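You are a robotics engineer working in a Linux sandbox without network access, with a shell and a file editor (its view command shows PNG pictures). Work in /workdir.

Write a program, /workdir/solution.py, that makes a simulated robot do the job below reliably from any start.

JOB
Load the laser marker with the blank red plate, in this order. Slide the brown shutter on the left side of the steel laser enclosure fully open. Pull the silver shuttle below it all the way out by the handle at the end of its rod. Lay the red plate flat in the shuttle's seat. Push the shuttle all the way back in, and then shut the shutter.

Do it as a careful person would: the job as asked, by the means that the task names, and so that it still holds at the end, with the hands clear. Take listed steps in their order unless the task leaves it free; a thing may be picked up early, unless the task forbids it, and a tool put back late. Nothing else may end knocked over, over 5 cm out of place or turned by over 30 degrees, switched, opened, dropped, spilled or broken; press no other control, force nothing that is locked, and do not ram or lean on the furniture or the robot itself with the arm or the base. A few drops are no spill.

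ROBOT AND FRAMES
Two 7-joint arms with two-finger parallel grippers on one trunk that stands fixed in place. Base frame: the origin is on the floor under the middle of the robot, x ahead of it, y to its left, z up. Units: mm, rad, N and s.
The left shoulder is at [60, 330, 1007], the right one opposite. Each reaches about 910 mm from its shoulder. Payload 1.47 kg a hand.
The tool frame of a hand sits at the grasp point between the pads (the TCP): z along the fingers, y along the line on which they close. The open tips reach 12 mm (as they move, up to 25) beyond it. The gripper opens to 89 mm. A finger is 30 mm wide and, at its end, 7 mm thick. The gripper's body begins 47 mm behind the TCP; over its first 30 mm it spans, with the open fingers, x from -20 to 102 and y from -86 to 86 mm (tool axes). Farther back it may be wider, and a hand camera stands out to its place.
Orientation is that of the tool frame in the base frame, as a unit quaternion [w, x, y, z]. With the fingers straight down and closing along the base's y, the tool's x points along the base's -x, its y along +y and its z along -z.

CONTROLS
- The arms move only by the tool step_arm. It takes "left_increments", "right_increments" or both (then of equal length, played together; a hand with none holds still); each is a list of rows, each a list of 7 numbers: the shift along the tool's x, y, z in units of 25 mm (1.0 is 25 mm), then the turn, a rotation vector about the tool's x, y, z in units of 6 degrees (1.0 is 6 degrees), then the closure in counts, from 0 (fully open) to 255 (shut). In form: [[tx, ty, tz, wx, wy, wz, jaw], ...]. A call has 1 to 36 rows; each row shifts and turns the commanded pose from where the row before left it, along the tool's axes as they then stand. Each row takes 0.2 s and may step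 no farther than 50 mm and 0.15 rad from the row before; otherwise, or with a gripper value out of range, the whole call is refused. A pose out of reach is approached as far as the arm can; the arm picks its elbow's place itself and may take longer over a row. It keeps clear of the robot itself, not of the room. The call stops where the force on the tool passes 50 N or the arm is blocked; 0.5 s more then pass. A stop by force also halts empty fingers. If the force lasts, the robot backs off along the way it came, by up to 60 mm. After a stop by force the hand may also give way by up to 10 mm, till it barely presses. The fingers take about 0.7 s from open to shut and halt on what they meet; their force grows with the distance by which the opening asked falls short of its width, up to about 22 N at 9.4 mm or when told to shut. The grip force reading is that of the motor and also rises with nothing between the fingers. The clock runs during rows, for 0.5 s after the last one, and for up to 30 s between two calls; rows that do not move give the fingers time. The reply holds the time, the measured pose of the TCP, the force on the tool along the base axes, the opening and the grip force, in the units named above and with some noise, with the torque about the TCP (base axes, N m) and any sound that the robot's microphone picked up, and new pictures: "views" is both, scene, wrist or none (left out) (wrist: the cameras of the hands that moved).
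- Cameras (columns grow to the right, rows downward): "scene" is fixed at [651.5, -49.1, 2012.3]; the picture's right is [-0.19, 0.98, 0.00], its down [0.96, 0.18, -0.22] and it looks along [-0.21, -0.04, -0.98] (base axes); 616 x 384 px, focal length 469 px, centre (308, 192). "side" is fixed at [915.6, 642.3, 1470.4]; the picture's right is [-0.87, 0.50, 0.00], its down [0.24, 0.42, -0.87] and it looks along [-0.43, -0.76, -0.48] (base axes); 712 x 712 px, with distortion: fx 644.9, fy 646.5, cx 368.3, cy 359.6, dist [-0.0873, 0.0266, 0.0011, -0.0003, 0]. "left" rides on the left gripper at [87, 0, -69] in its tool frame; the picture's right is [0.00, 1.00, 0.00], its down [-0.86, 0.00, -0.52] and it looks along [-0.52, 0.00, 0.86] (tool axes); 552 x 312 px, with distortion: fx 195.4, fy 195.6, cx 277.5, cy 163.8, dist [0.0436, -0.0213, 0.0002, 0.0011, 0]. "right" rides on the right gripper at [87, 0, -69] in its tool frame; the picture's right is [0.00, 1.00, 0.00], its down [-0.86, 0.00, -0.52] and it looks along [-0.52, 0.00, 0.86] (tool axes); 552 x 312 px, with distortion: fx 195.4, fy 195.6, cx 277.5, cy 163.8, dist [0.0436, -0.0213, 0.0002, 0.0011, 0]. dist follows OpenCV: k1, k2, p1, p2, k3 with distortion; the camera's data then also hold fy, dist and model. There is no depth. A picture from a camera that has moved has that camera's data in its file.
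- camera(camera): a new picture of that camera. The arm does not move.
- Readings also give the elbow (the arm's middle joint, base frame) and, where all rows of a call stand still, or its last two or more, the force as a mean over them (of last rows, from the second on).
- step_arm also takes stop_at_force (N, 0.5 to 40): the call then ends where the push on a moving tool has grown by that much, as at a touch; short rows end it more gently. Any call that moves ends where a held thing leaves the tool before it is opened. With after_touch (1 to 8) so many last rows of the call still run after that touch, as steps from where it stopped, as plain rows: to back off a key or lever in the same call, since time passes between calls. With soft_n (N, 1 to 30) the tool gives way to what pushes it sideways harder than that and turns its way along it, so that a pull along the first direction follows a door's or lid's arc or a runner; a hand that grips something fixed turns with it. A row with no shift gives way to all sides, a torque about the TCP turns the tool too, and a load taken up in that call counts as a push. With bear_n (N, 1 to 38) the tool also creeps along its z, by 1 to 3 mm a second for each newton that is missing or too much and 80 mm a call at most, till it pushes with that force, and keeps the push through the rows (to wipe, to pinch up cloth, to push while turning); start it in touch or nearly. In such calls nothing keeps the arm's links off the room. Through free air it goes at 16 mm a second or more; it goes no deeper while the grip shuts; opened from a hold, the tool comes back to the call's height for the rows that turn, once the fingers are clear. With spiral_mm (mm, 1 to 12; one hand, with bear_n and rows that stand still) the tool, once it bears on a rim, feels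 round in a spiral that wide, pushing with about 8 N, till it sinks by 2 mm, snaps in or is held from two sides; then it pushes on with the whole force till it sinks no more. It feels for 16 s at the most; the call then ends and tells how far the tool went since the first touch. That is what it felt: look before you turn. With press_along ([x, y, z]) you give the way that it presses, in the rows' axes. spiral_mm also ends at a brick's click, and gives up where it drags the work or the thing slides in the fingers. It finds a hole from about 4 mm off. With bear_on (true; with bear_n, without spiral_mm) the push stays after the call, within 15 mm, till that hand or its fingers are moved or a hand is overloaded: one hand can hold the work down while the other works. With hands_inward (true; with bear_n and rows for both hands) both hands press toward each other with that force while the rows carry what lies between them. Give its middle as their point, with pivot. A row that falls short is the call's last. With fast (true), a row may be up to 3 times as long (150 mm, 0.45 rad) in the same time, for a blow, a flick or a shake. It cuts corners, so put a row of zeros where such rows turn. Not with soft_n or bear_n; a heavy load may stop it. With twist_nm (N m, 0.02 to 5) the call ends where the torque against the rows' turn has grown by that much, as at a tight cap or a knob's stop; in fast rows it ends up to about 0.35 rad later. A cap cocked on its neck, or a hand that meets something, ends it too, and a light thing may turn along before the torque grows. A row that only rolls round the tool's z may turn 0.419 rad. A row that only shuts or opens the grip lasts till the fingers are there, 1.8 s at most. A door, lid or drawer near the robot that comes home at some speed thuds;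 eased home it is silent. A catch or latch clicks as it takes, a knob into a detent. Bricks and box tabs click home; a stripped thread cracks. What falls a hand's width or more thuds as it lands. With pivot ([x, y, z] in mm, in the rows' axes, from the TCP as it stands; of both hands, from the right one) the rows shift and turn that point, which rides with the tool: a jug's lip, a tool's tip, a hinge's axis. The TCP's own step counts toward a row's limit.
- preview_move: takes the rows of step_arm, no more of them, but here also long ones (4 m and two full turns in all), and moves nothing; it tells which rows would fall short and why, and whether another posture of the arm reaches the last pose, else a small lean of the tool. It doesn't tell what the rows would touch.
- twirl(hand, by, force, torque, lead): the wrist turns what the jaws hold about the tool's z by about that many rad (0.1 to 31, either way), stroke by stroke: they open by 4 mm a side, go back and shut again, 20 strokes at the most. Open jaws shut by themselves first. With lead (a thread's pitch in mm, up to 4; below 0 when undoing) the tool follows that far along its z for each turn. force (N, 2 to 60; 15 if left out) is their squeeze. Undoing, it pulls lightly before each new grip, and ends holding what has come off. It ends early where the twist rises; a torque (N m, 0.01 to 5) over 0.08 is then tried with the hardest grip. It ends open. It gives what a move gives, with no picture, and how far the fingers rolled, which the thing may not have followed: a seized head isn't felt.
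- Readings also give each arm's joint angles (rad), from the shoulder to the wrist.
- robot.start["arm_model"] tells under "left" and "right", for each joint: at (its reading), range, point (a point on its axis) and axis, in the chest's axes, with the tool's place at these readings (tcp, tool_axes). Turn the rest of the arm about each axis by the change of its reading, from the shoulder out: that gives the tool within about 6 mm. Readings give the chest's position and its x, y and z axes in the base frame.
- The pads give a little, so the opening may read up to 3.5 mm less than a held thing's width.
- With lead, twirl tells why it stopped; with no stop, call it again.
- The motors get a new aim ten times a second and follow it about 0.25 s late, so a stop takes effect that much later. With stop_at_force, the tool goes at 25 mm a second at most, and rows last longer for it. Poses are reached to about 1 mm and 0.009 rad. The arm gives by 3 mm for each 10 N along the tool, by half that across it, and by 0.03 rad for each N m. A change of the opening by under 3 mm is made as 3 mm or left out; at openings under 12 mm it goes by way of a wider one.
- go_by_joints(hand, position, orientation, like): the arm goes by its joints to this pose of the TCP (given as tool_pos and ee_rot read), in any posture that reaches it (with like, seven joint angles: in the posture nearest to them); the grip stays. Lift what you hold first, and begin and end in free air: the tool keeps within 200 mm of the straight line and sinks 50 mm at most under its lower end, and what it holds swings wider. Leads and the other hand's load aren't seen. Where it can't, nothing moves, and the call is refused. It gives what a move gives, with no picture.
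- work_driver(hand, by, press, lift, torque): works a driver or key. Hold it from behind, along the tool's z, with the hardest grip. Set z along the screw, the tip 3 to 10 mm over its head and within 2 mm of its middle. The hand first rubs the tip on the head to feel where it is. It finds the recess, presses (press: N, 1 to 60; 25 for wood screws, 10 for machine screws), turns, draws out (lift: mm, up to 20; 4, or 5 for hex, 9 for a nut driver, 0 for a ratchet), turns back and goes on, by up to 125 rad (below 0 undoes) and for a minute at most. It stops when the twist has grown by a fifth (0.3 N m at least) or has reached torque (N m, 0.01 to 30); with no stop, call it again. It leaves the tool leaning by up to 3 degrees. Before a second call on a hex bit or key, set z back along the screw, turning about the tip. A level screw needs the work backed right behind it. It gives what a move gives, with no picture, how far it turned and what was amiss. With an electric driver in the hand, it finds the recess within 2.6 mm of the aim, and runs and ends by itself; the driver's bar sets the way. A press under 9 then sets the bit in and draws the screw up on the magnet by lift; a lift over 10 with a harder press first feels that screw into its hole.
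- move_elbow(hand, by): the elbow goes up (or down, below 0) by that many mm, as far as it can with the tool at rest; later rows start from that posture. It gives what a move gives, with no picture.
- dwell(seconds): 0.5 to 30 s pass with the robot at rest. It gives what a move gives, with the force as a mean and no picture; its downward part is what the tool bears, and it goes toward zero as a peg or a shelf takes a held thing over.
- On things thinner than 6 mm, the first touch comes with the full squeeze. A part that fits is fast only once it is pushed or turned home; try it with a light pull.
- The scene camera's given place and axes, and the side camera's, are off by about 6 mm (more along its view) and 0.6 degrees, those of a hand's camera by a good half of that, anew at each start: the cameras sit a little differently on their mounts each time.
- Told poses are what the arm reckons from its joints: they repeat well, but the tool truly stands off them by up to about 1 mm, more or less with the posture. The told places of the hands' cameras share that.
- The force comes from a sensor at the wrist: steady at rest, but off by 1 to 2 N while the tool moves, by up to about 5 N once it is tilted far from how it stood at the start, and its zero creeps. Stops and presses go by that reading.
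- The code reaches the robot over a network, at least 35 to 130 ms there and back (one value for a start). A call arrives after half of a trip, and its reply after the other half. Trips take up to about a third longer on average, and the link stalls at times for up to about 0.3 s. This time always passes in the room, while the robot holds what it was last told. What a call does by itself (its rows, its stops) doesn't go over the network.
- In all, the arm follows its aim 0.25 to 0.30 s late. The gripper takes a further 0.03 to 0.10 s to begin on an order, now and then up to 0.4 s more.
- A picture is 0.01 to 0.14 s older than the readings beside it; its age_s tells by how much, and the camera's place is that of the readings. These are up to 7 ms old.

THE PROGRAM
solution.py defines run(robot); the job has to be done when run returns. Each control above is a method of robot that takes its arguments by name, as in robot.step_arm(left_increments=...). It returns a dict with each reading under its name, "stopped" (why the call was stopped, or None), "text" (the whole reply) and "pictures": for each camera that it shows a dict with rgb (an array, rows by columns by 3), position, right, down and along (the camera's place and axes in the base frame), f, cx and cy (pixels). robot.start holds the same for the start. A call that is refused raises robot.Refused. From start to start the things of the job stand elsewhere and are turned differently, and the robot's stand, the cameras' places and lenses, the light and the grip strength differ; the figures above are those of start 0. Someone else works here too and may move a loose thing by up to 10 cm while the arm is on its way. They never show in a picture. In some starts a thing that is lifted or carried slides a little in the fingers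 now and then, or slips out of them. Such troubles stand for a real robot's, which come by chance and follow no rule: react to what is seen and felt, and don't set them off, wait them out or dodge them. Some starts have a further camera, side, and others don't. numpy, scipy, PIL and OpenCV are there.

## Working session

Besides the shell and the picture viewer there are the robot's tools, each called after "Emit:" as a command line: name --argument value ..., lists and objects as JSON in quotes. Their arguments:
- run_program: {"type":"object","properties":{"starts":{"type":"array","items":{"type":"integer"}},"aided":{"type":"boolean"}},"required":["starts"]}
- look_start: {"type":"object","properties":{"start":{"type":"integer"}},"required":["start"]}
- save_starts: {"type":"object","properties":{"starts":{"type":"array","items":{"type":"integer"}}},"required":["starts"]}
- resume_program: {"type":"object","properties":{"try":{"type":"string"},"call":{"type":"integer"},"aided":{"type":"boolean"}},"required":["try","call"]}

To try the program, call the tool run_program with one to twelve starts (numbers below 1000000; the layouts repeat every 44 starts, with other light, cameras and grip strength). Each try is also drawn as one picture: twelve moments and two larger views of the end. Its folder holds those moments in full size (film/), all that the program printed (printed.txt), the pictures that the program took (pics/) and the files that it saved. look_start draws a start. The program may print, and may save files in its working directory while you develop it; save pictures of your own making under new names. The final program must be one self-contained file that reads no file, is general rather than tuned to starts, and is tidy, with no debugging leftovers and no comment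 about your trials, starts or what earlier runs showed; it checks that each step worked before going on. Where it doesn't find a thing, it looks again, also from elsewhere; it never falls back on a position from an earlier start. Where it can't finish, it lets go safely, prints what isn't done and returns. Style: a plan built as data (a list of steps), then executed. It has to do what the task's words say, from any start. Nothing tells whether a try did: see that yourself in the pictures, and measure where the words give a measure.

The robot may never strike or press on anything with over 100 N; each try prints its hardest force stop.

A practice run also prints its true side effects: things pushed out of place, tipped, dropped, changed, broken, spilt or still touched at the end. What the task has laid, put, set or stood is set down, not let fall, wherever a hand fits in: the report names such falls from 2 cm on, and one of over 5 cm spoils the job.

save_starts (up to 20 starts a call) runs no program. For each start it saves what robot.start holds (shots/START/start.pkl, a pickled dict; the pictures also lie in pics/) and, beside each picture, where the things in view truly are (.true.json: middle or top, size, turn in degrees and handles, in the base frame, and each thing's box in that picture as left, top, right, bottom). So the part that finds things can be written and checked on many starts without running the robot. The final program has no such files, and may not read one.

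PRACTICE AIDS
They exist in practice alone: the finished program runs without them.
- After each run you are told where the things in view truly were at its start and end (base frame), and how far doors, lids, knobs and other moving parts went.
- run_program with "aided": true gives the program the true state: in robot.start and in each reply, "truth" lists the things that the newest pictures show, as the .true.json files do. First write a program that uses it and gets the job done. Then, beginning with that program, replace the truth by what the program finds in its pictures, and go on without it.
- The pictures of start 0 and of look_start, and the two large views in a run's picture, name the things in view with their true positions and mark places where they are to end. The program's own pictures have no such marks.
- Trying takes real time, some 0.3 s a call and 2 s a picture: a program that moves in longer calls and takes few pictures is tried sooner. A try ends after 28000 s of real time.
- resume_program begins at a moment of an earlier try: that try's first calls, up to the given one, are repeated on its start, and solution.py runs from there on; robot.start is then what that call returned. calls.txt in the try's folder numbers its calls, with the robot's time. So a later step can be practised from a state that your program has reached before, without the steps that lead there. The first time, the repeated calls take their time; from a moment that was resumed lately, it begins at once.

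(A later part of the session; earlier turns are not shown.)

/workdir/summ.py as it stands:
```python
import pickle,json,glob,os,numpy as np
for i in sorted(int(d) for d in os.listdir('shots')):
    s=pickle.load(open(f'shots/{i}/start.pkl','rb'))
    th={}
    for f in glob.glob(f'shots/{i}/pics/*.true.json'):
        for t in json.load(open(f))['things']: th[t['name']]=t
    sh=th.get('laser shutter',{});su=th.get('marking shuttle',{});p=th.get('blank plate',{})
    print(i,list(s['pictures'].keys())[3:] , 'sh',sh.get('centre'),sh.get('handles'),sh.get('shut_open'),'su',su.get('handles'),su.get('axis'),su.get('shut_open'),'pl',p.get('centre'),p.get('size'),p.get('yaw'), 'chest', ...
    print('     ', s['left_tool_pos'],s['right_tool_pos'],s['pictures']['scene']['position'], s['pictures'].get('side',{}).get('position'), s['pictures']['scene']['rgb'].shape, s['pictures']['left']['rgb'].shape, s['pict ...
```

```bash
cd /workdir; python3 summ.py | tail -24; cat > sheet.py <<'E'
import pickle,sys,numpy as np,cv2
from PIL import Image
cam=sys.argv[1]; ids=[int(a) for a in sys.argv[3:]]
ims=[]
for i in ids:
    s=pickle.load(open(f'shots/{i}/start.pkl','rb'))
    im=s['pictures'][cam]['rgb'].copy()
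    cv2.putText(im,str(i),(5,25),0,0.9,(255,0,255),2)
    ims.append(im)
n=3
while len(ims)%n: ims.append(ims[0]*0)
Image.fromarray(np.vstack([np.hstack(ims[k:k+n]) for k in range(0,len(ims),n)])).save(sys.argv[2])
E
mkdir -p v; python3 sheet.py scene v/s1.png 0 1 2 3 4 5 6 7 8 9 10 11; python3 sheet.py scene v/s2.png 12 13 14 15 16 17 18 19 20 21 22 23;python3 sheet.py scene v/s3.png 24 25 26 27 28 29 30 31 32 33 34 35; python3 sheet.py scene v/s4.png 36 37 38 39 40 41 42 43
```

```text
32 ['side'] sh [664.0, -281.0, 999.0] [[672.0, -257.0, 1027.0]] [0.0, 100.0] su [[661.0, -191.0, 975.0]] [0.0, 1.0, 0.0] [0.0, 150.0] pl [867.0, 338.0, 901.0] [110.0, 50.0, 3.0] -154.0 chest [0.1, 0.1, 1007.1] [1.0, -0.0002, 0.0] []
      [382.1, 86.2, 1226.8] [327.1, -215.6, 1227.0] [ 729.7  -37.  2073.1] [ 742.   870.6 1423.5] (384, 616, 3) (312, 552, 3) 195.4
33 ['side'] sh [564.0, -381.0, 999.0] [[572.0, -357.0, 1027.0]] [0.0, 100.0] su [[561.0, -291.0, 975.0]] [0.0, 1.0, 0.0] [0.0, 150.0] pl [560.0, 14.0, 901.0] [110.0, 50.0, 3.0] -90.0 chest [0.1, 0.2, 1007.1] [1.0, -0.0002, 0.0] []
      [320.4, -10.6, 1227.3] [201.7, -248.6, 1344.5] [ 782.4 -346.7 1915.4] [ 393.7  503.2 1468.8] (384, 616, 3) (312, 552, 3) 195.4
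34 ['side'] sh [714.0, -331.0, 999.0] [[722.0, -306.0, 1027.0]] [0.0, 100.0] su [[711.0, -241.0, 975.0]] [0.0, 1.0, 0.0] [0.0, 150.0] pl [603.0, 190.0, 901.0] [110.0, 50.0, 3.0] -90.0 chest [-0.1, 0.0, 1007.1] [1.0, 0.0, 0.0] []
      [462.3, 28.6, 1226.9] [230.6, -222.0, 1317.6] [ 918.   -47.1 2234.5] [ 789.3  517.7 1403.5] (384, 616, 3) (312, 552, 3) 195.4
35 ['side'] sh [614.0, -331.0, 999.0] [[622.0, -306.0, 1027.0]] [0.0, 100.0] su [[611.0, -241.0, 975.0]] [0.0, 1.0, 0.0] [0.0, 150.0] pl [714.0, 190.0, 901.0] [110.0, 50.0, 3.0] -90.0 chest [0.1, 0.0, 1007.1] [1.0, 0.0, 0.0] ['electric screwdriver']
      [461.3, 39.8, 1226.7] [322.8, -220.6, 1290.6] [ 579.7 -127.7 1988.5] [ 378.6  655.5 1431.4] (384, 616, 3) (312, 552, 3) 195.4
36 ['side'] sh [664.0, -381.0, 999.0] [[672.0, -356.0, 1027.0]] [0.0, 100.0] su [[661.0, -291.0, 975.0]] [0.0, 1.0, 0.0] [0.0, 150.0] pl [680.0, -61.0, 901.0] [110.0, 50.0, 3.0] 5.0 chest [0.1, 0.1, 1007.0] [1.0, 0.0, 0.0] []
      [319.6, -22.4, 1258.2] [275.7, -278.3, 1288.9] [ 302.3  -89.8 2270.7] [ 733.1  459.8 1417.4] (384, 616, 3) (312, 552, 3) 195.4
37 ['side'] sh [564.0, -381.0, 999.0] [[572.0, -357.0, 1027.0]] [0.0, 100.0] su [[561.0, -291.0, 975.0]] [0.0, 1.0, 0.0] [0.0, 150.0] pl [580.0, -139.0, 901.0] [110.0, 50.0, 3.0] -24.0 chest [0.1, 0.1, 1007.0] [1.0, -0.0002, 0.0] []
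      [319.8, -16.4, 1227.0] [319.6, -389.9, 1264.0] [ 713.1  -90.2 2220.1] [ 737.1  777.7 1449.2] (384, 616, 3) (312, 552, 3) 195.4
38 ['side'] sh [614.0, -331.0, 999.0] [[622.0, -306.0, 1027.0]] [0.0, 100.0] su [[611.0, -241.0, 975.0]] [0.0, 1.0, 0.0] [0.0, 150.0] pl [610.0, 254.0, 901.0] [110.0, 50.0, 3.0] -90.0 chest [-0.0, 0.1, 1007.2] [1.0, 0.0, 0.0] ['electric screwdriver']
      [461.1, 29.5, 1226.8] [305.8, -242.7, 1289.6] [ 765.6 -118.9 2020.7] [ 510.1  758.9 1449.9] (384, 616, 3) (312, 552, 3) 195.4
39 ['side'] sh [564.0, -381.0, 999.0] [[572.0, -357.0, 1027.0]] [0.0, 100.0] su [[561.0, -291.0, 975.0]] [0.0, 1.0, 0.0] [0.0, 150.0] pl [487.0, 140.0, 901.0] [110.0, 50.0, 3.0] -90.0 chest [-0.1, 0.1, 1007.0] [1.0, -0.0002, 0.0] ['electric screwdriver']
      [462.7, -4.8, 1227.1] [264.9, -287.6, 1282.7] [ 598.3 -107.8 2252.4] [ 392.   500.  1309.8] (384, 616, 3) (312, 552, 3) 195.4
40 ['side'] sh [564.0, -381.0, 999.0] [[572.0, -356.0, 1027.0]] [0.0, 100.0] su [[561.0, -291.0, 975.0]] [0.0, 1.0, 0.0] [0.0, 150.0] pl [560.0, 55.0, 901.0] [110.0, 50.0, 3.0] -90.0 chest [-0.1, -0.1, 1007.2] [1.0, 0.0, 0.0] []
      [320.6, -17.3, 1257.1] [273.1, -281.6, 1290.1] [ 785.1 -165.5 1926.7] [ 627.7  512.6 1442.6] (384, 616, 3) (312, 552, 3) 195.4
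41 ['side'] sh [564.0, -481.0, 999.0] [[572.0, -457.0, 1027.0]] [0.0, 100.0] su [[561.0, -391.0, 975.0]] [0.0, 1.0, 0.0] [0.0, 150.0] pl [653.0, 40.0, 901.0] [110.0, 50.0, 3.0] -90.0 chest [0.1, -0.2, 1006.9] [1.0, -0.0002, 0.0] []
      [387.0, -58.3, 1227.1] [185.7, -710.5, 1226.8] [ 633.6 -270.3 1961.8] [ 964.9  653.5 1481.3] (384, 616, 3) (312, 552, 3) 195.4
42 ['side'] sh [664.0, -281.0, 999.0] [[672.0, -257.0, 1027.0]] [0.0, 100.0] su [[661.0, -191.0, 975.0]] [0.0, 1.0, 0.0] [0.0, 150.0] pl [674.0, -16.0, 901.0] [110.0, 50.0, 3.0] -172.0 chest [0.0, -0.1, 1007.0] [1.0, -0.0002, 0.0] []
      [380.0, 95.2, 1227.0] [219.3, -577.0, 1302.0] [ 417.5 -133.3 2025. ] [ 803.7  917.6 1466.7] (384, 616, 3) (312, 552, 3) 195.4
43 ['side'] sh [664.0, -381.0, 999.0] [[672.0, -356.0, 1027.0]] [0.0, 100.0] su [[661.0, -291.0, 975.0]] [0.0, 1.0, 0.0] [0.0, 150.0] pl [635.0, -141.0, 901.0] [110.0, 50.0, 3.0] 32.0 chest [0.1, 0.0, 1007.1] [1.0, 0.0, 0.0] []
      [320.2, -14.7, 1226.7] [388.2, -423.0, 1256.2] [ 633.3 -172.6 1924.3] [1017.5  688.2 1530.3] (384, 616, 3) (312, 552, 3) 195.4
```

View /workdir/v/s1.png

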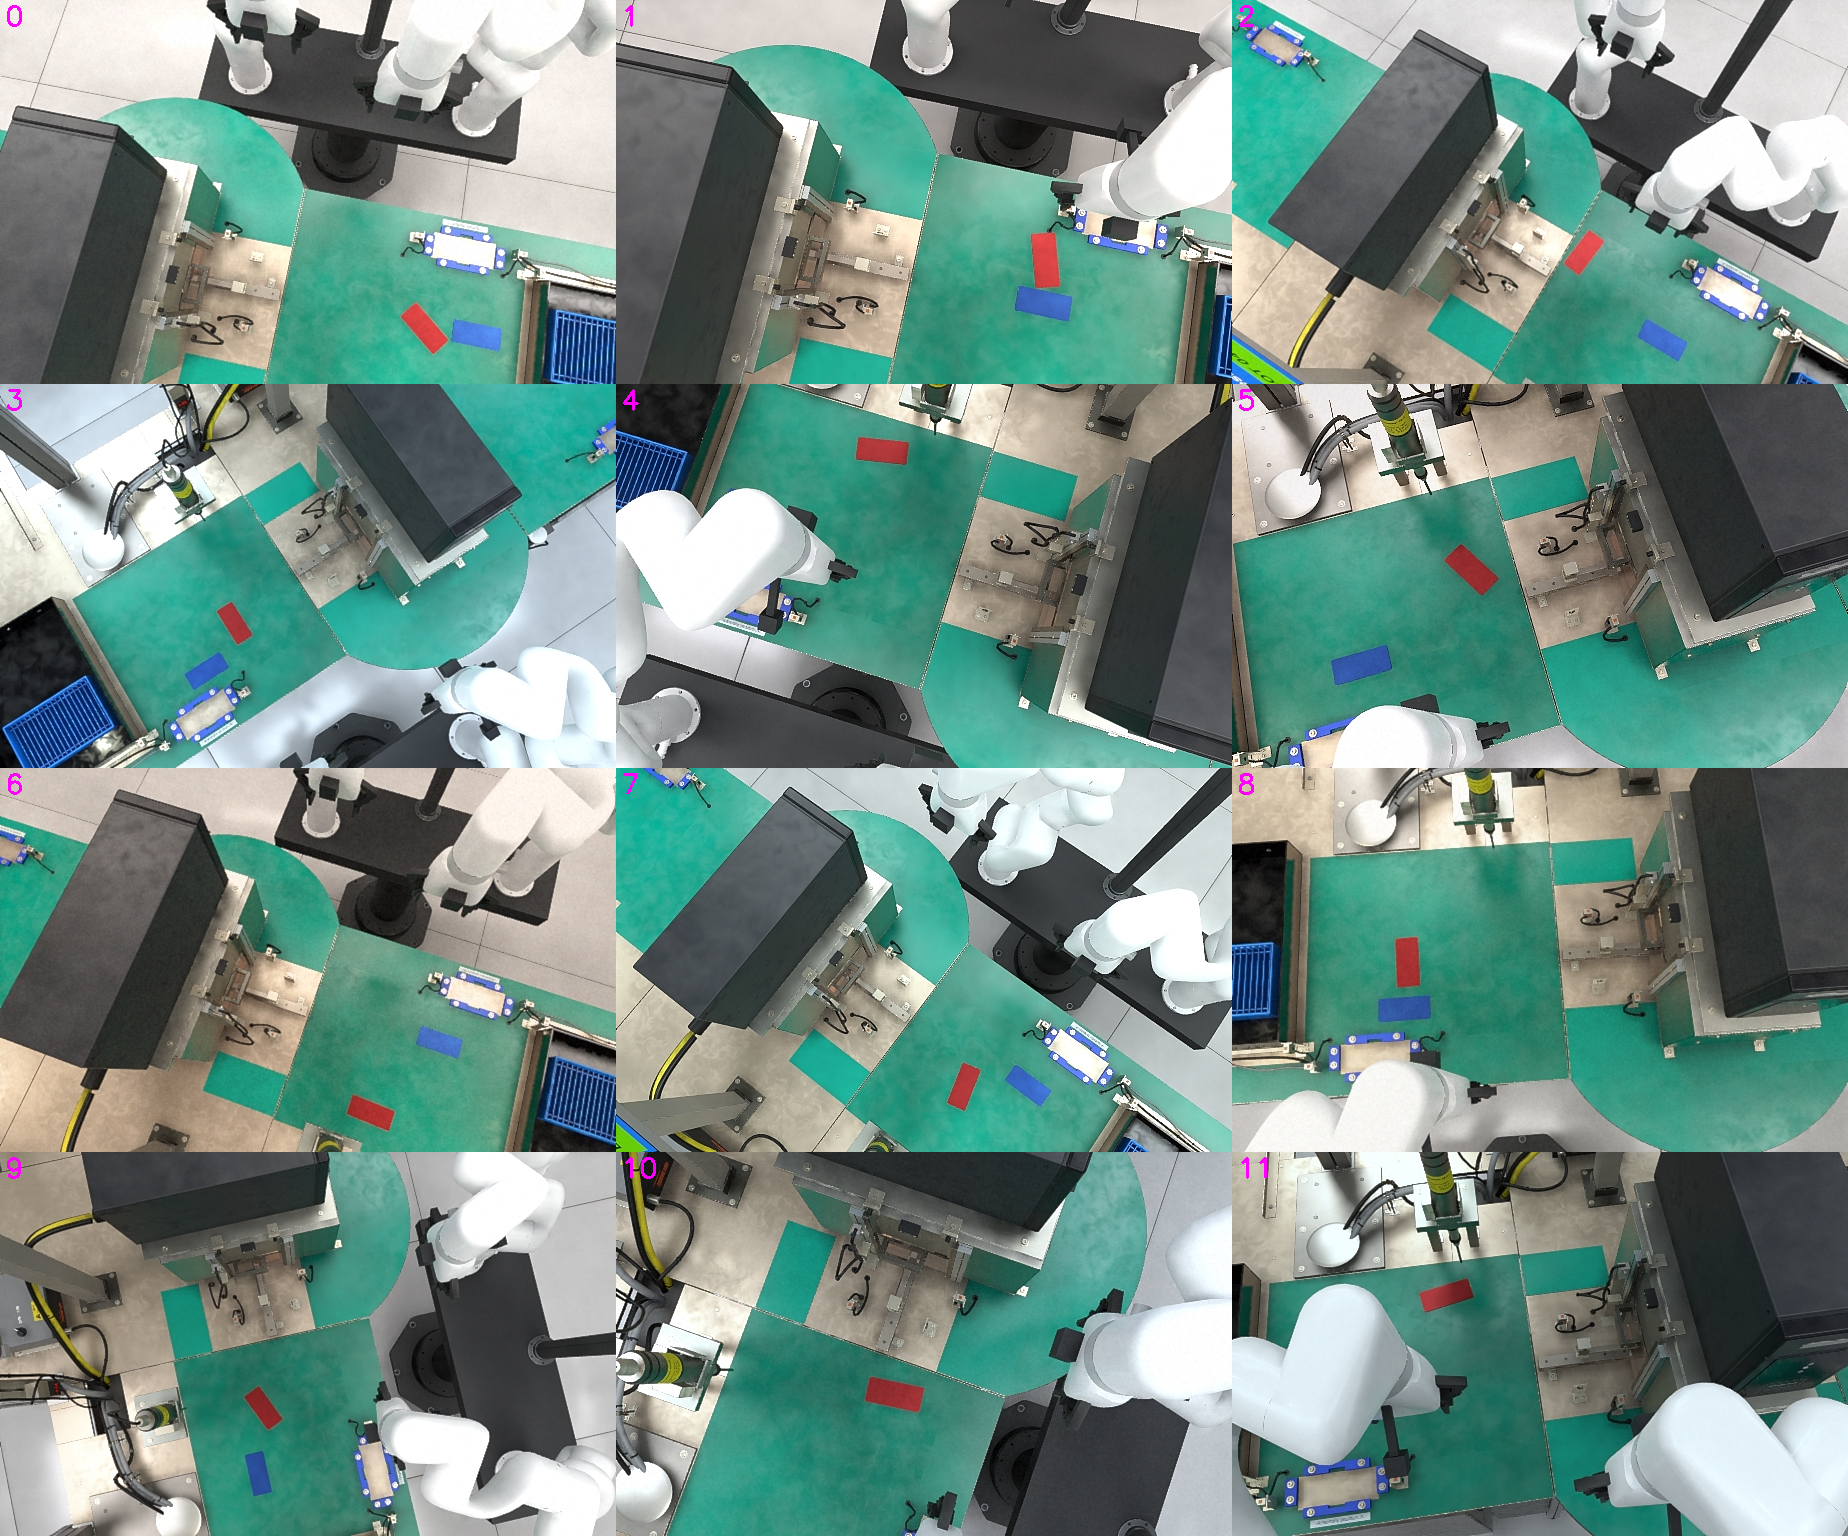

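View /workdir/v/s2.png

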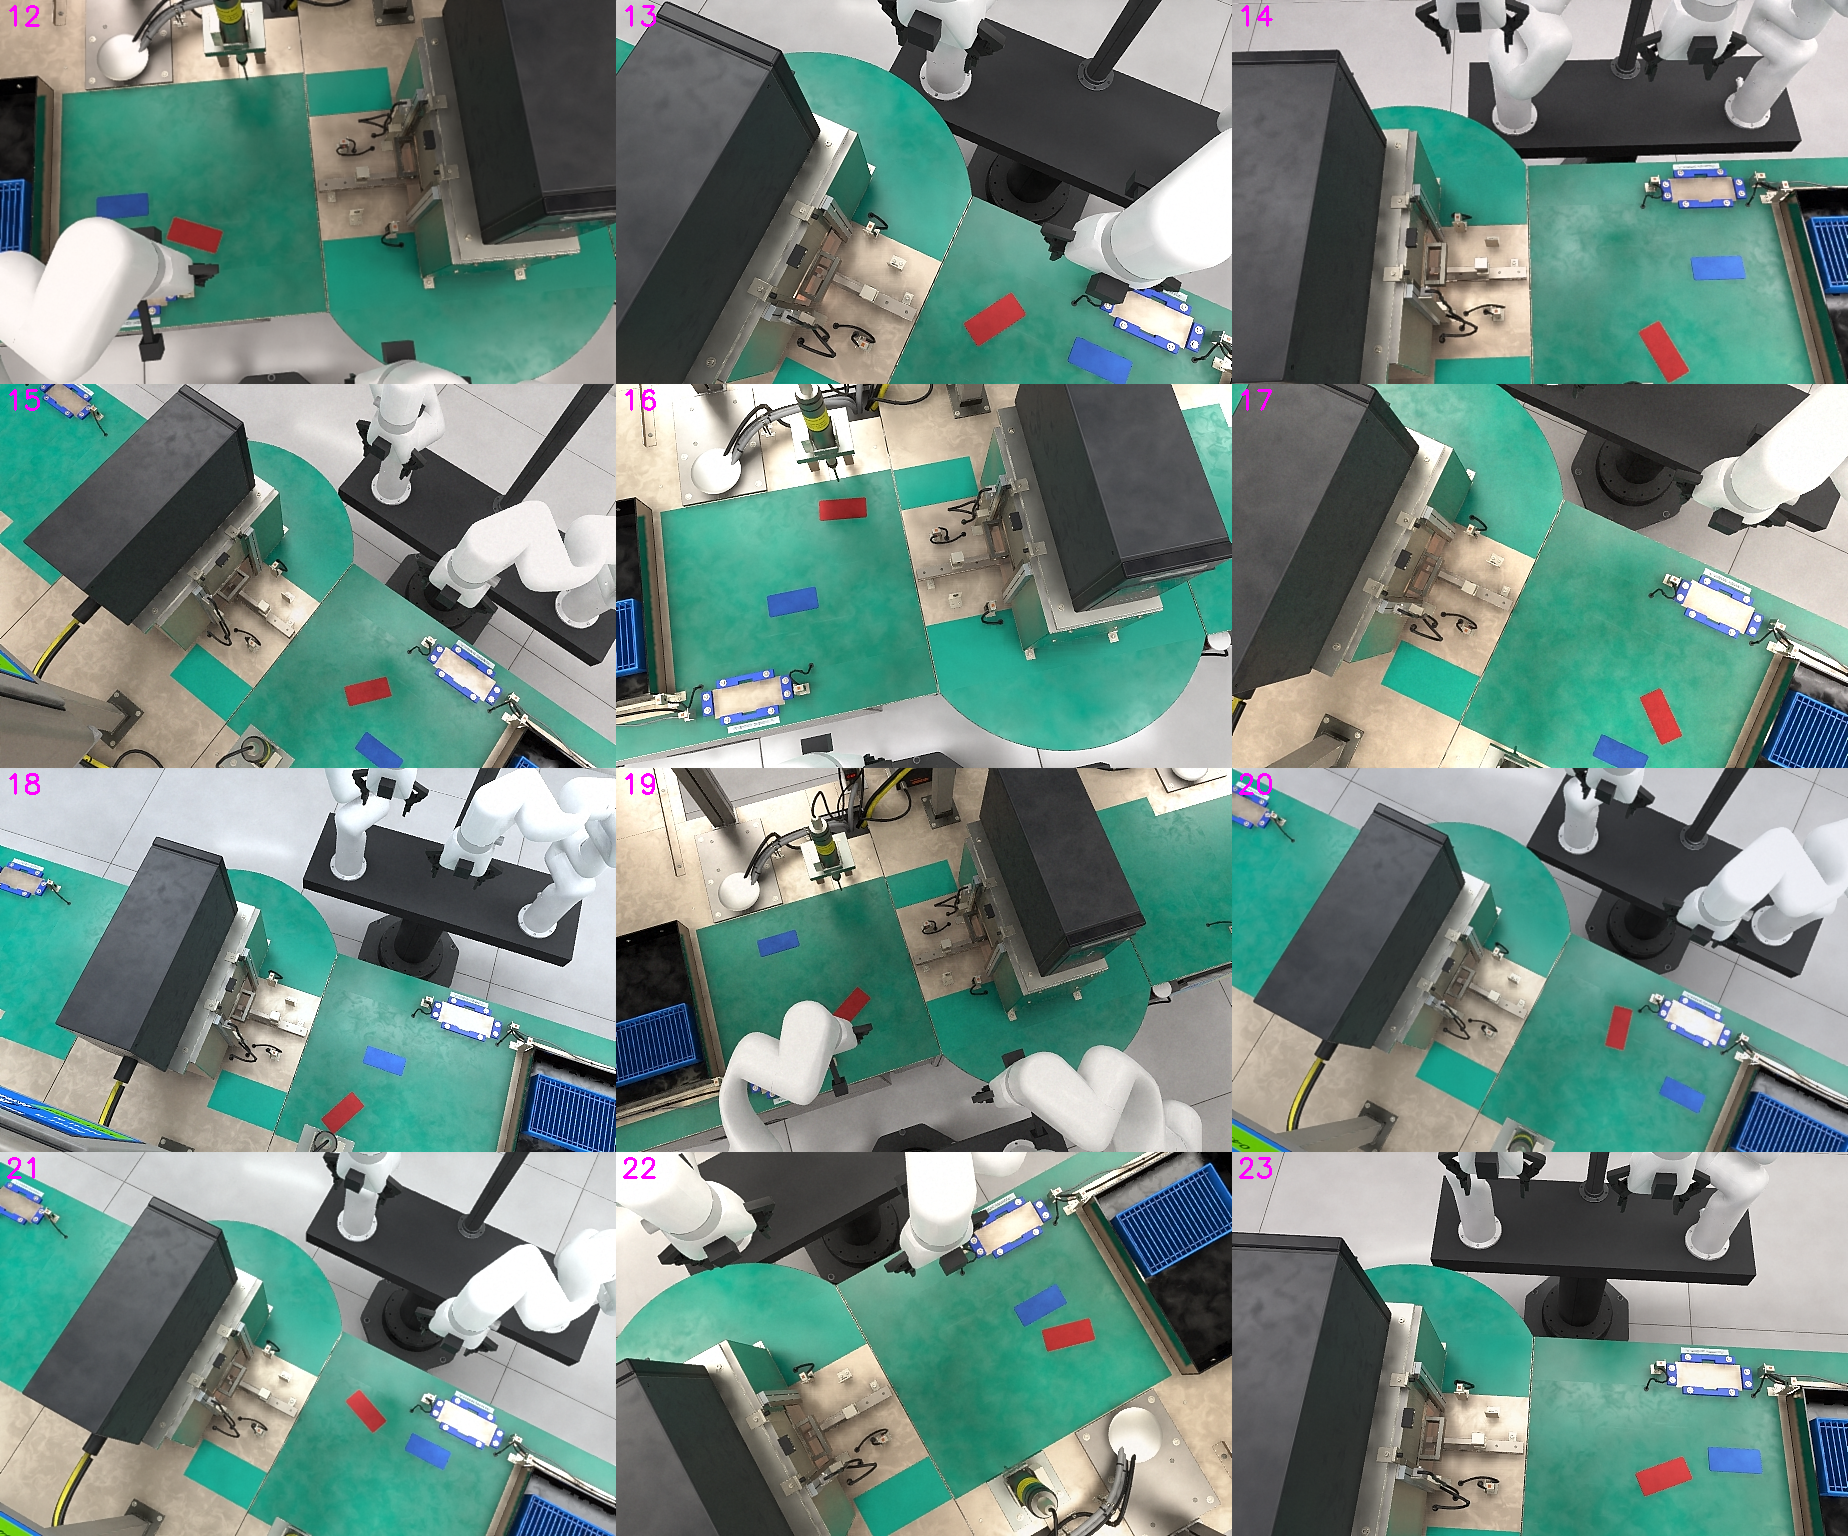

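View /workdir/v/s3.png

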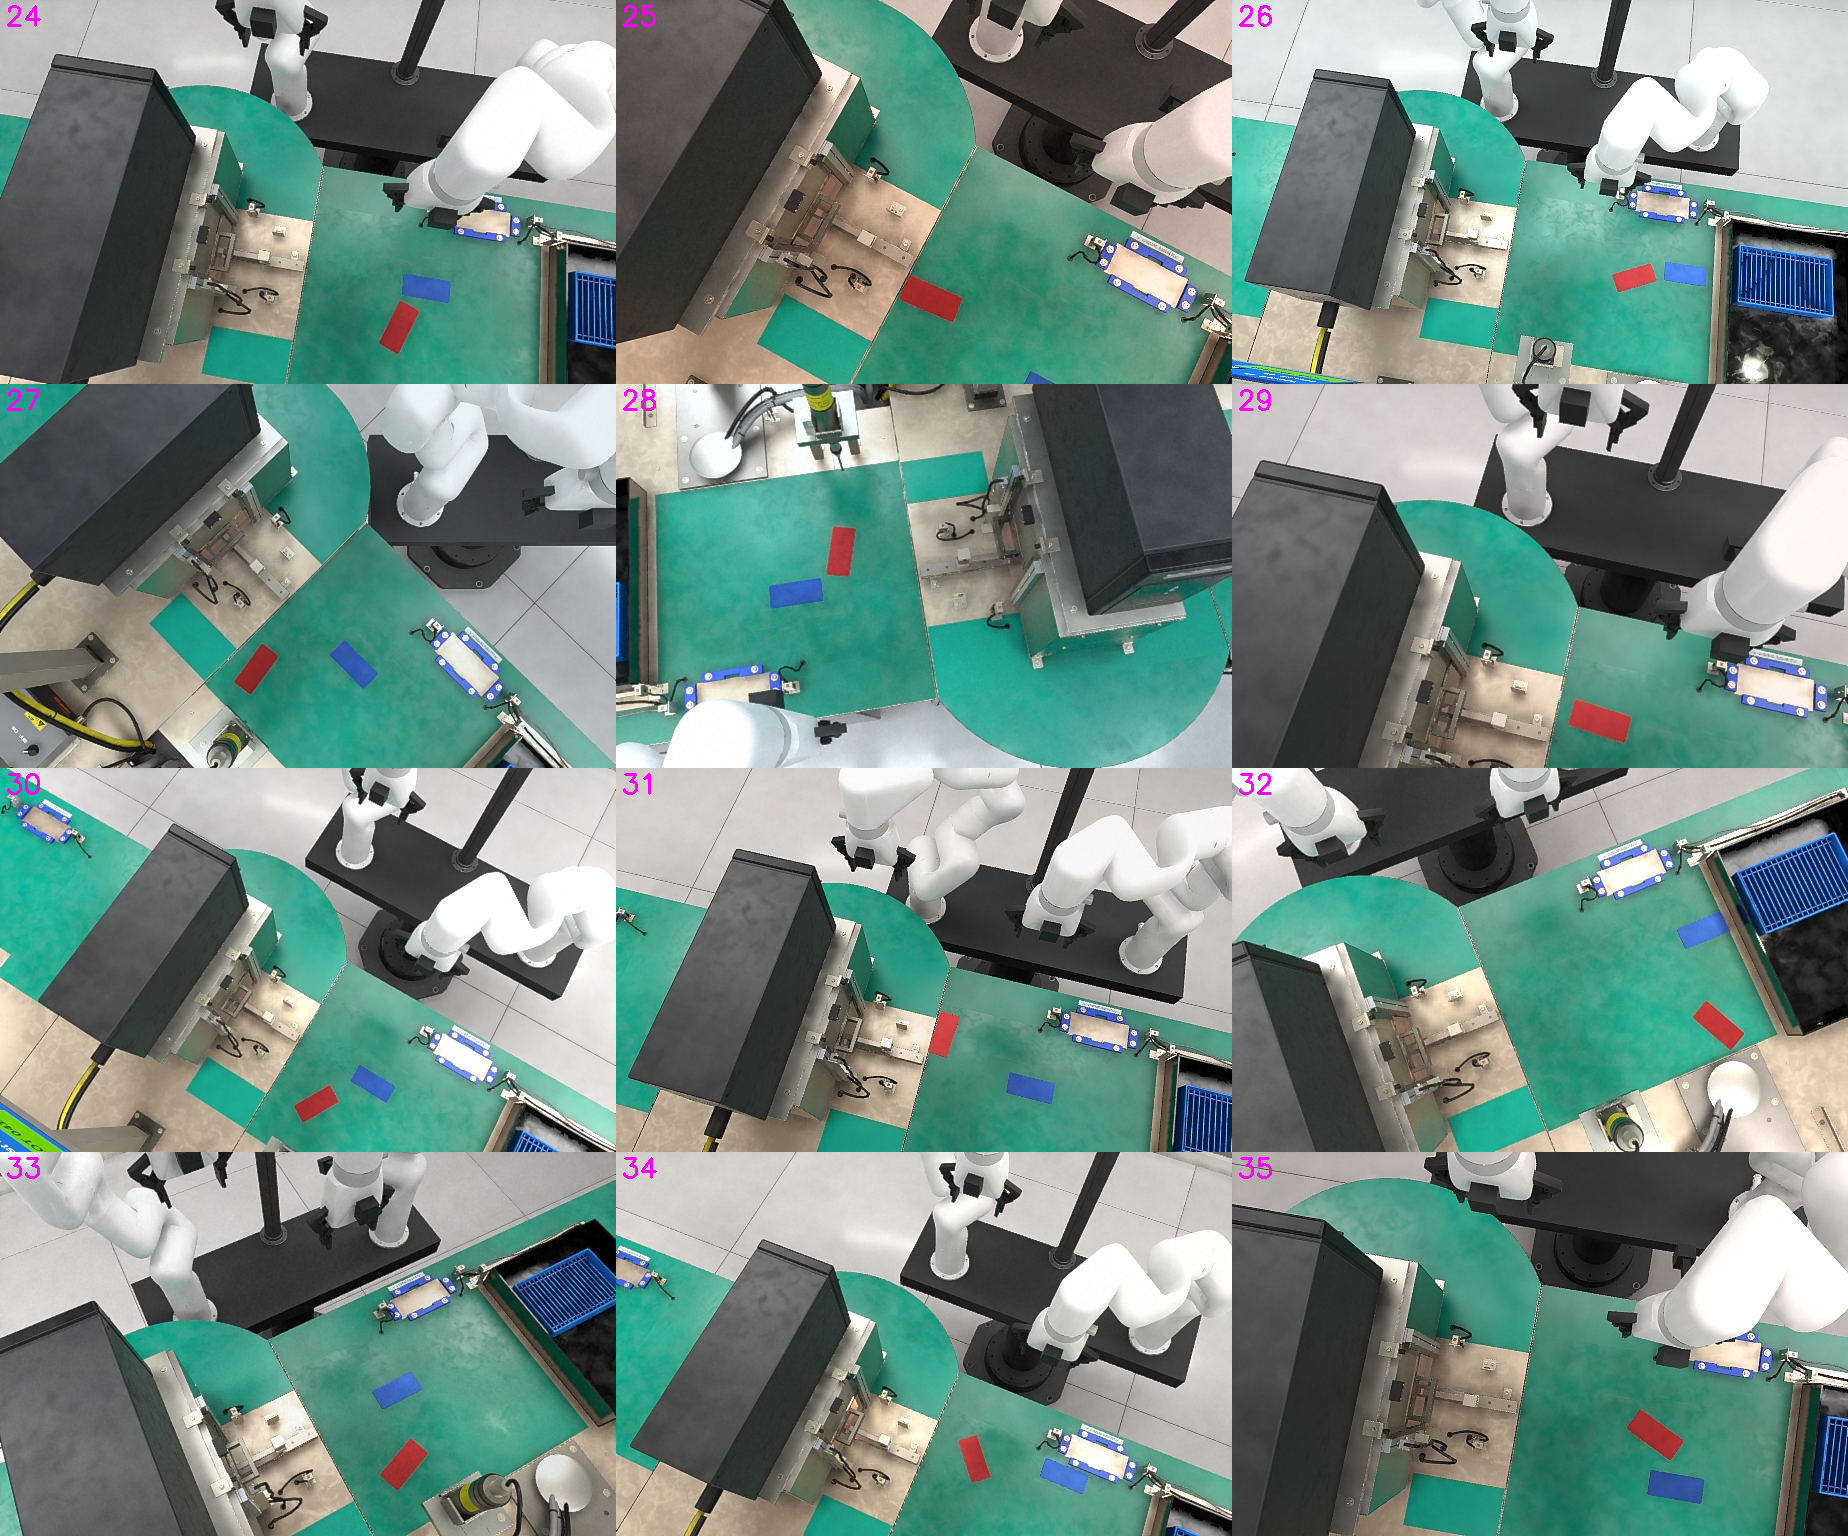

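View /workdir/v/s4.png

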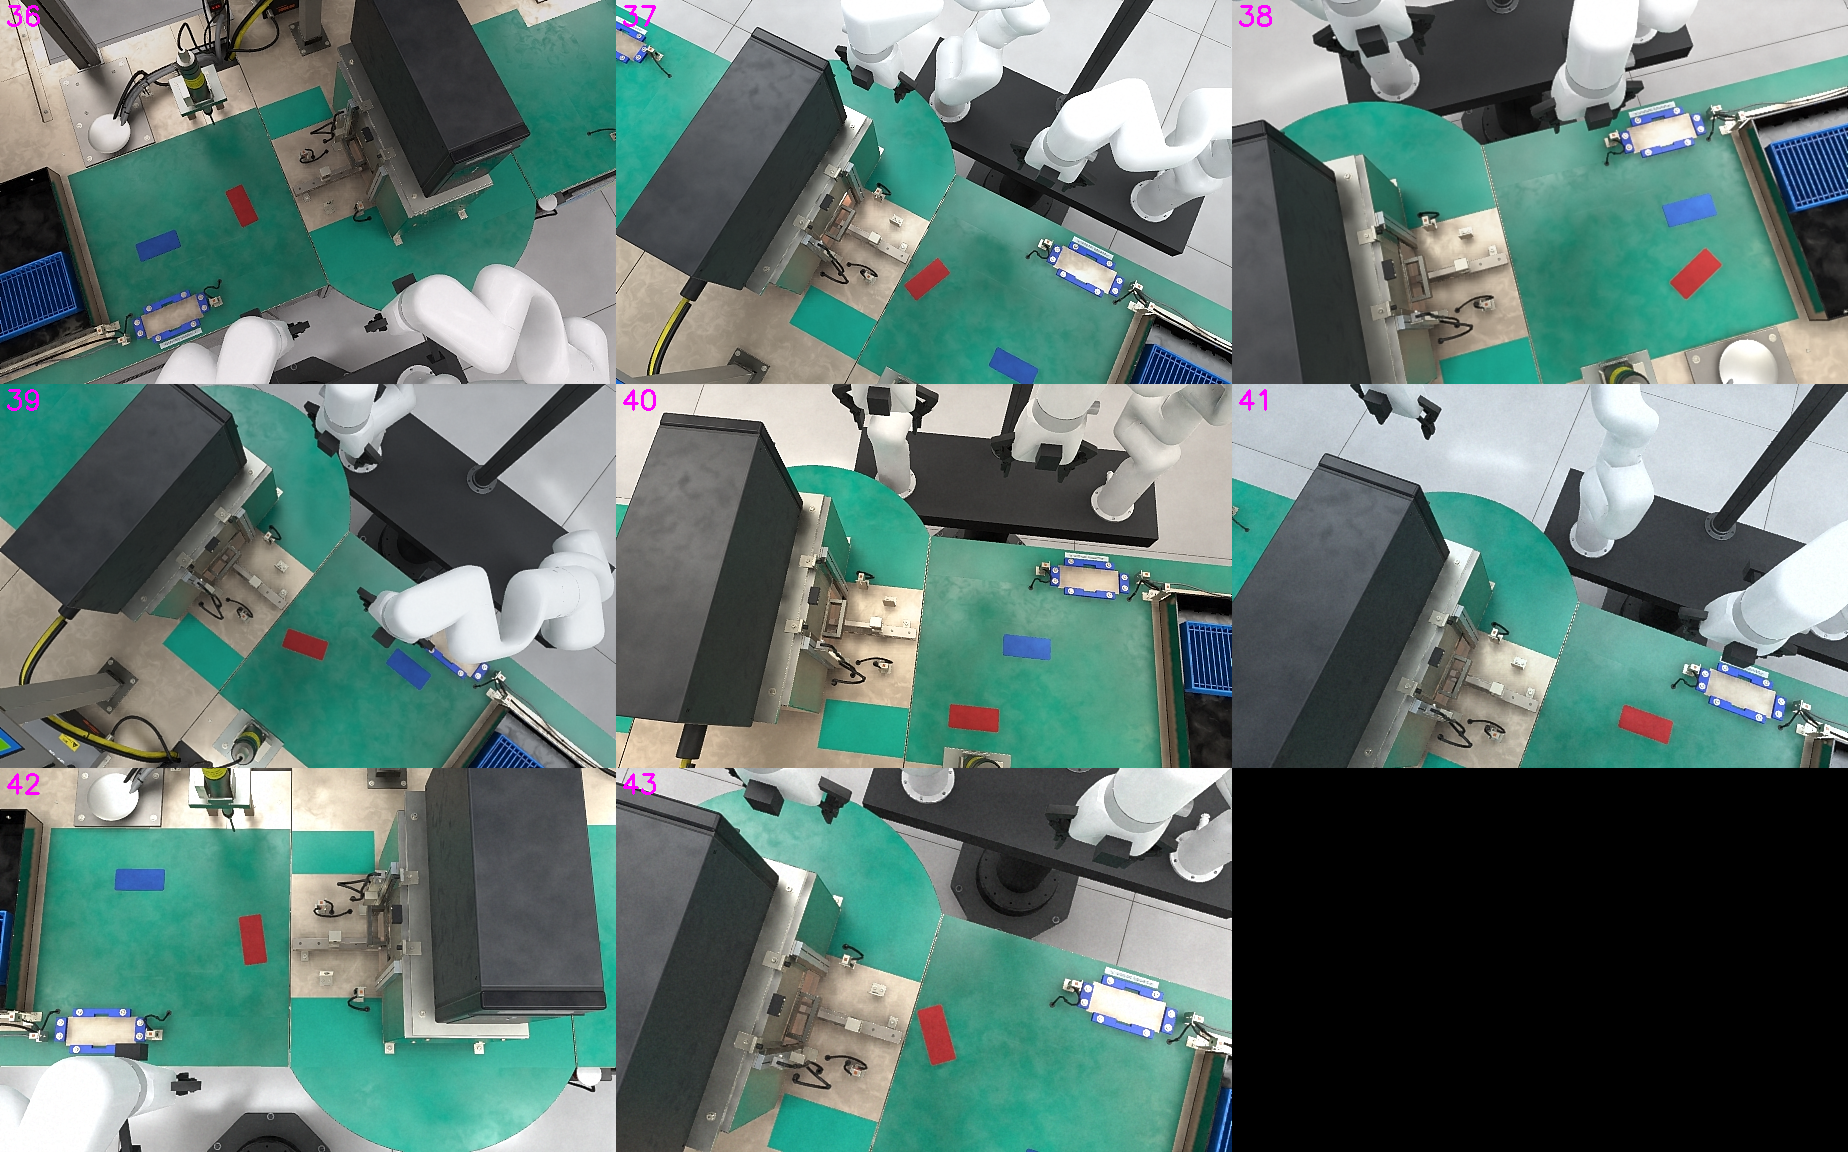

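```bash
cd /workdir; cat shots/1/pics/000_scene.true.json; echo; cat shots/27/pics/000_scene.true.json; echo; cat > summ2.py <<'E'
import pickle,json,glob,os,numpy as np
for i in sorted(int(d) for d in os.listdir('shots')):
    th=[]
    for f in glob.glob(f'shots/{i}/pics/*.true.json'):
        for t in json.load(open(f))['things']:
            t.pop('box')
            if t not in th: th.append(t)
    su=[t for t in th if t['name']=='marking shuttle'][0]
    print(i,su['handles'][0][:2],[(t['centre'][:2],t['yaw']) for t in th if t['name']=='blank plate'], [t for t in th if 'screw' in t['name']][:1] if i<3 else '')
E
python3 summ2.py
python3 - <<'E'
import pickle,numpy as np,cv2
from PIL import Image
ims=[]
for i in [2,5,19,25,33,39]:
    s=pickle.load(open(f'shots/{i}/start.pkl','rb'))
    import json
    t=[t for t in json.load(open(f'shots/{i}/pics/000_side.true.json'))['things'] if t['name']=='laser shutter'][0]
    b=t['box'];cx=(b[0]+b[2])//2;cy=(b[1]+b[3])//2+10
    im=s['pictures']['side']['rgb']
    im=np.pad(im,((150,150),(150,150),(0,0)))
    ims.append(cv2.resize(im[cy+150-130:cy+150+130,cx+150-130:cx+150+130],None,fx=2.5,fy=2.5,interpolation=cv2.INTER_CUBIC))
Image.fromarray(np.vstack([np.hstack(ims[:3]),np.hstack(ims[3:])])).save('v/a.png')
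E
```

```text
{"time_s": 0.0, "things": [{"name": "laser shutter", "centre": [614.0, -431.0, 999.0], "handles": [[622.0, -406.0, 1027.0]], "moves": "slides", "axis": [0.0, 0.0, 1.0], "now": -0.0, "shut_open": [0.0, 100.0], "box": [179, 212, 215, 289]}, {"name": "marking shuttle", "centre": [611.0, -484.0, 948.0], "handles": [[611.0, -341.0, 975.0]], "moves": "slides", "axis": [0.0, 1.0, 0.0], "now": 0.0, "shut_open": [0.0, 150.0], "box": [182, 234, 256, 272]}, {"name": "blank plate", "centre": [524.0, 12.0, 901.0], "size": [110.0, 50.0, 3.0], "yaw": 15.0, "tilt": 0, "foot_top_z": [900.0, 903.0], "box": [415, 233, 444, 288]}, {"name": "blank plate", "centre": [610.0, 23.0, 901.0], "size": [110.0, 50.0, 3.0], "yaw": -90.0, "tilt": 0, "foot_top_z": [900.0, 903.0], "box": [399, 286, 456, 322]}, {"name": "electric screwdriver", "centre": [875.0, -119.0, 1102.0], "size": [44.0, 44.0, 395.0], "yaw": -90.0, "tilt": 0, "foot_top_z": [904.0, 1299.0]}]}
{"time_s": 0.0, "things": [{"name": "laser shutter", "centre": [201.0, -810.0, 999.0], "handles": [[223.0, -798.0, 1027.0]], "moves": "slides", "axis": [0.0, 0.0, 1.0], "now": -0.0, "shut_open": [0.0, 100.0], "box": [198, 123, 252, 177]}, {"name": "marking shuttle", "centre": [161.0, -845.0, 948.0], "handles": [[262.0, -744.0, 975.0]], "moves": "slides", "axis": [0.71, 0.71, 0.0], "now": 0.0, "shut_open": [0.0, 150.0], "box": [209, 136, 266, 192]}, {"name": "blank plate", "centre": [488.0, -751.0, 901.0], "size": [110.0, 50.0, 3.0], "yaw": -36.0, "tilt": 0, "foot_top_z": [900.0, 903.0], "box": [234, 260, 279, 310]}]}
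0 [661.0, -191.0] [([668.0, 234.0], 51.0)] []Traceback (most recent call last):
  File "/workdir/summ2.py", line 6, in <module>
    t.pop('box')
    ~~~~~^^^^^^^
KeyError: 'box'
```

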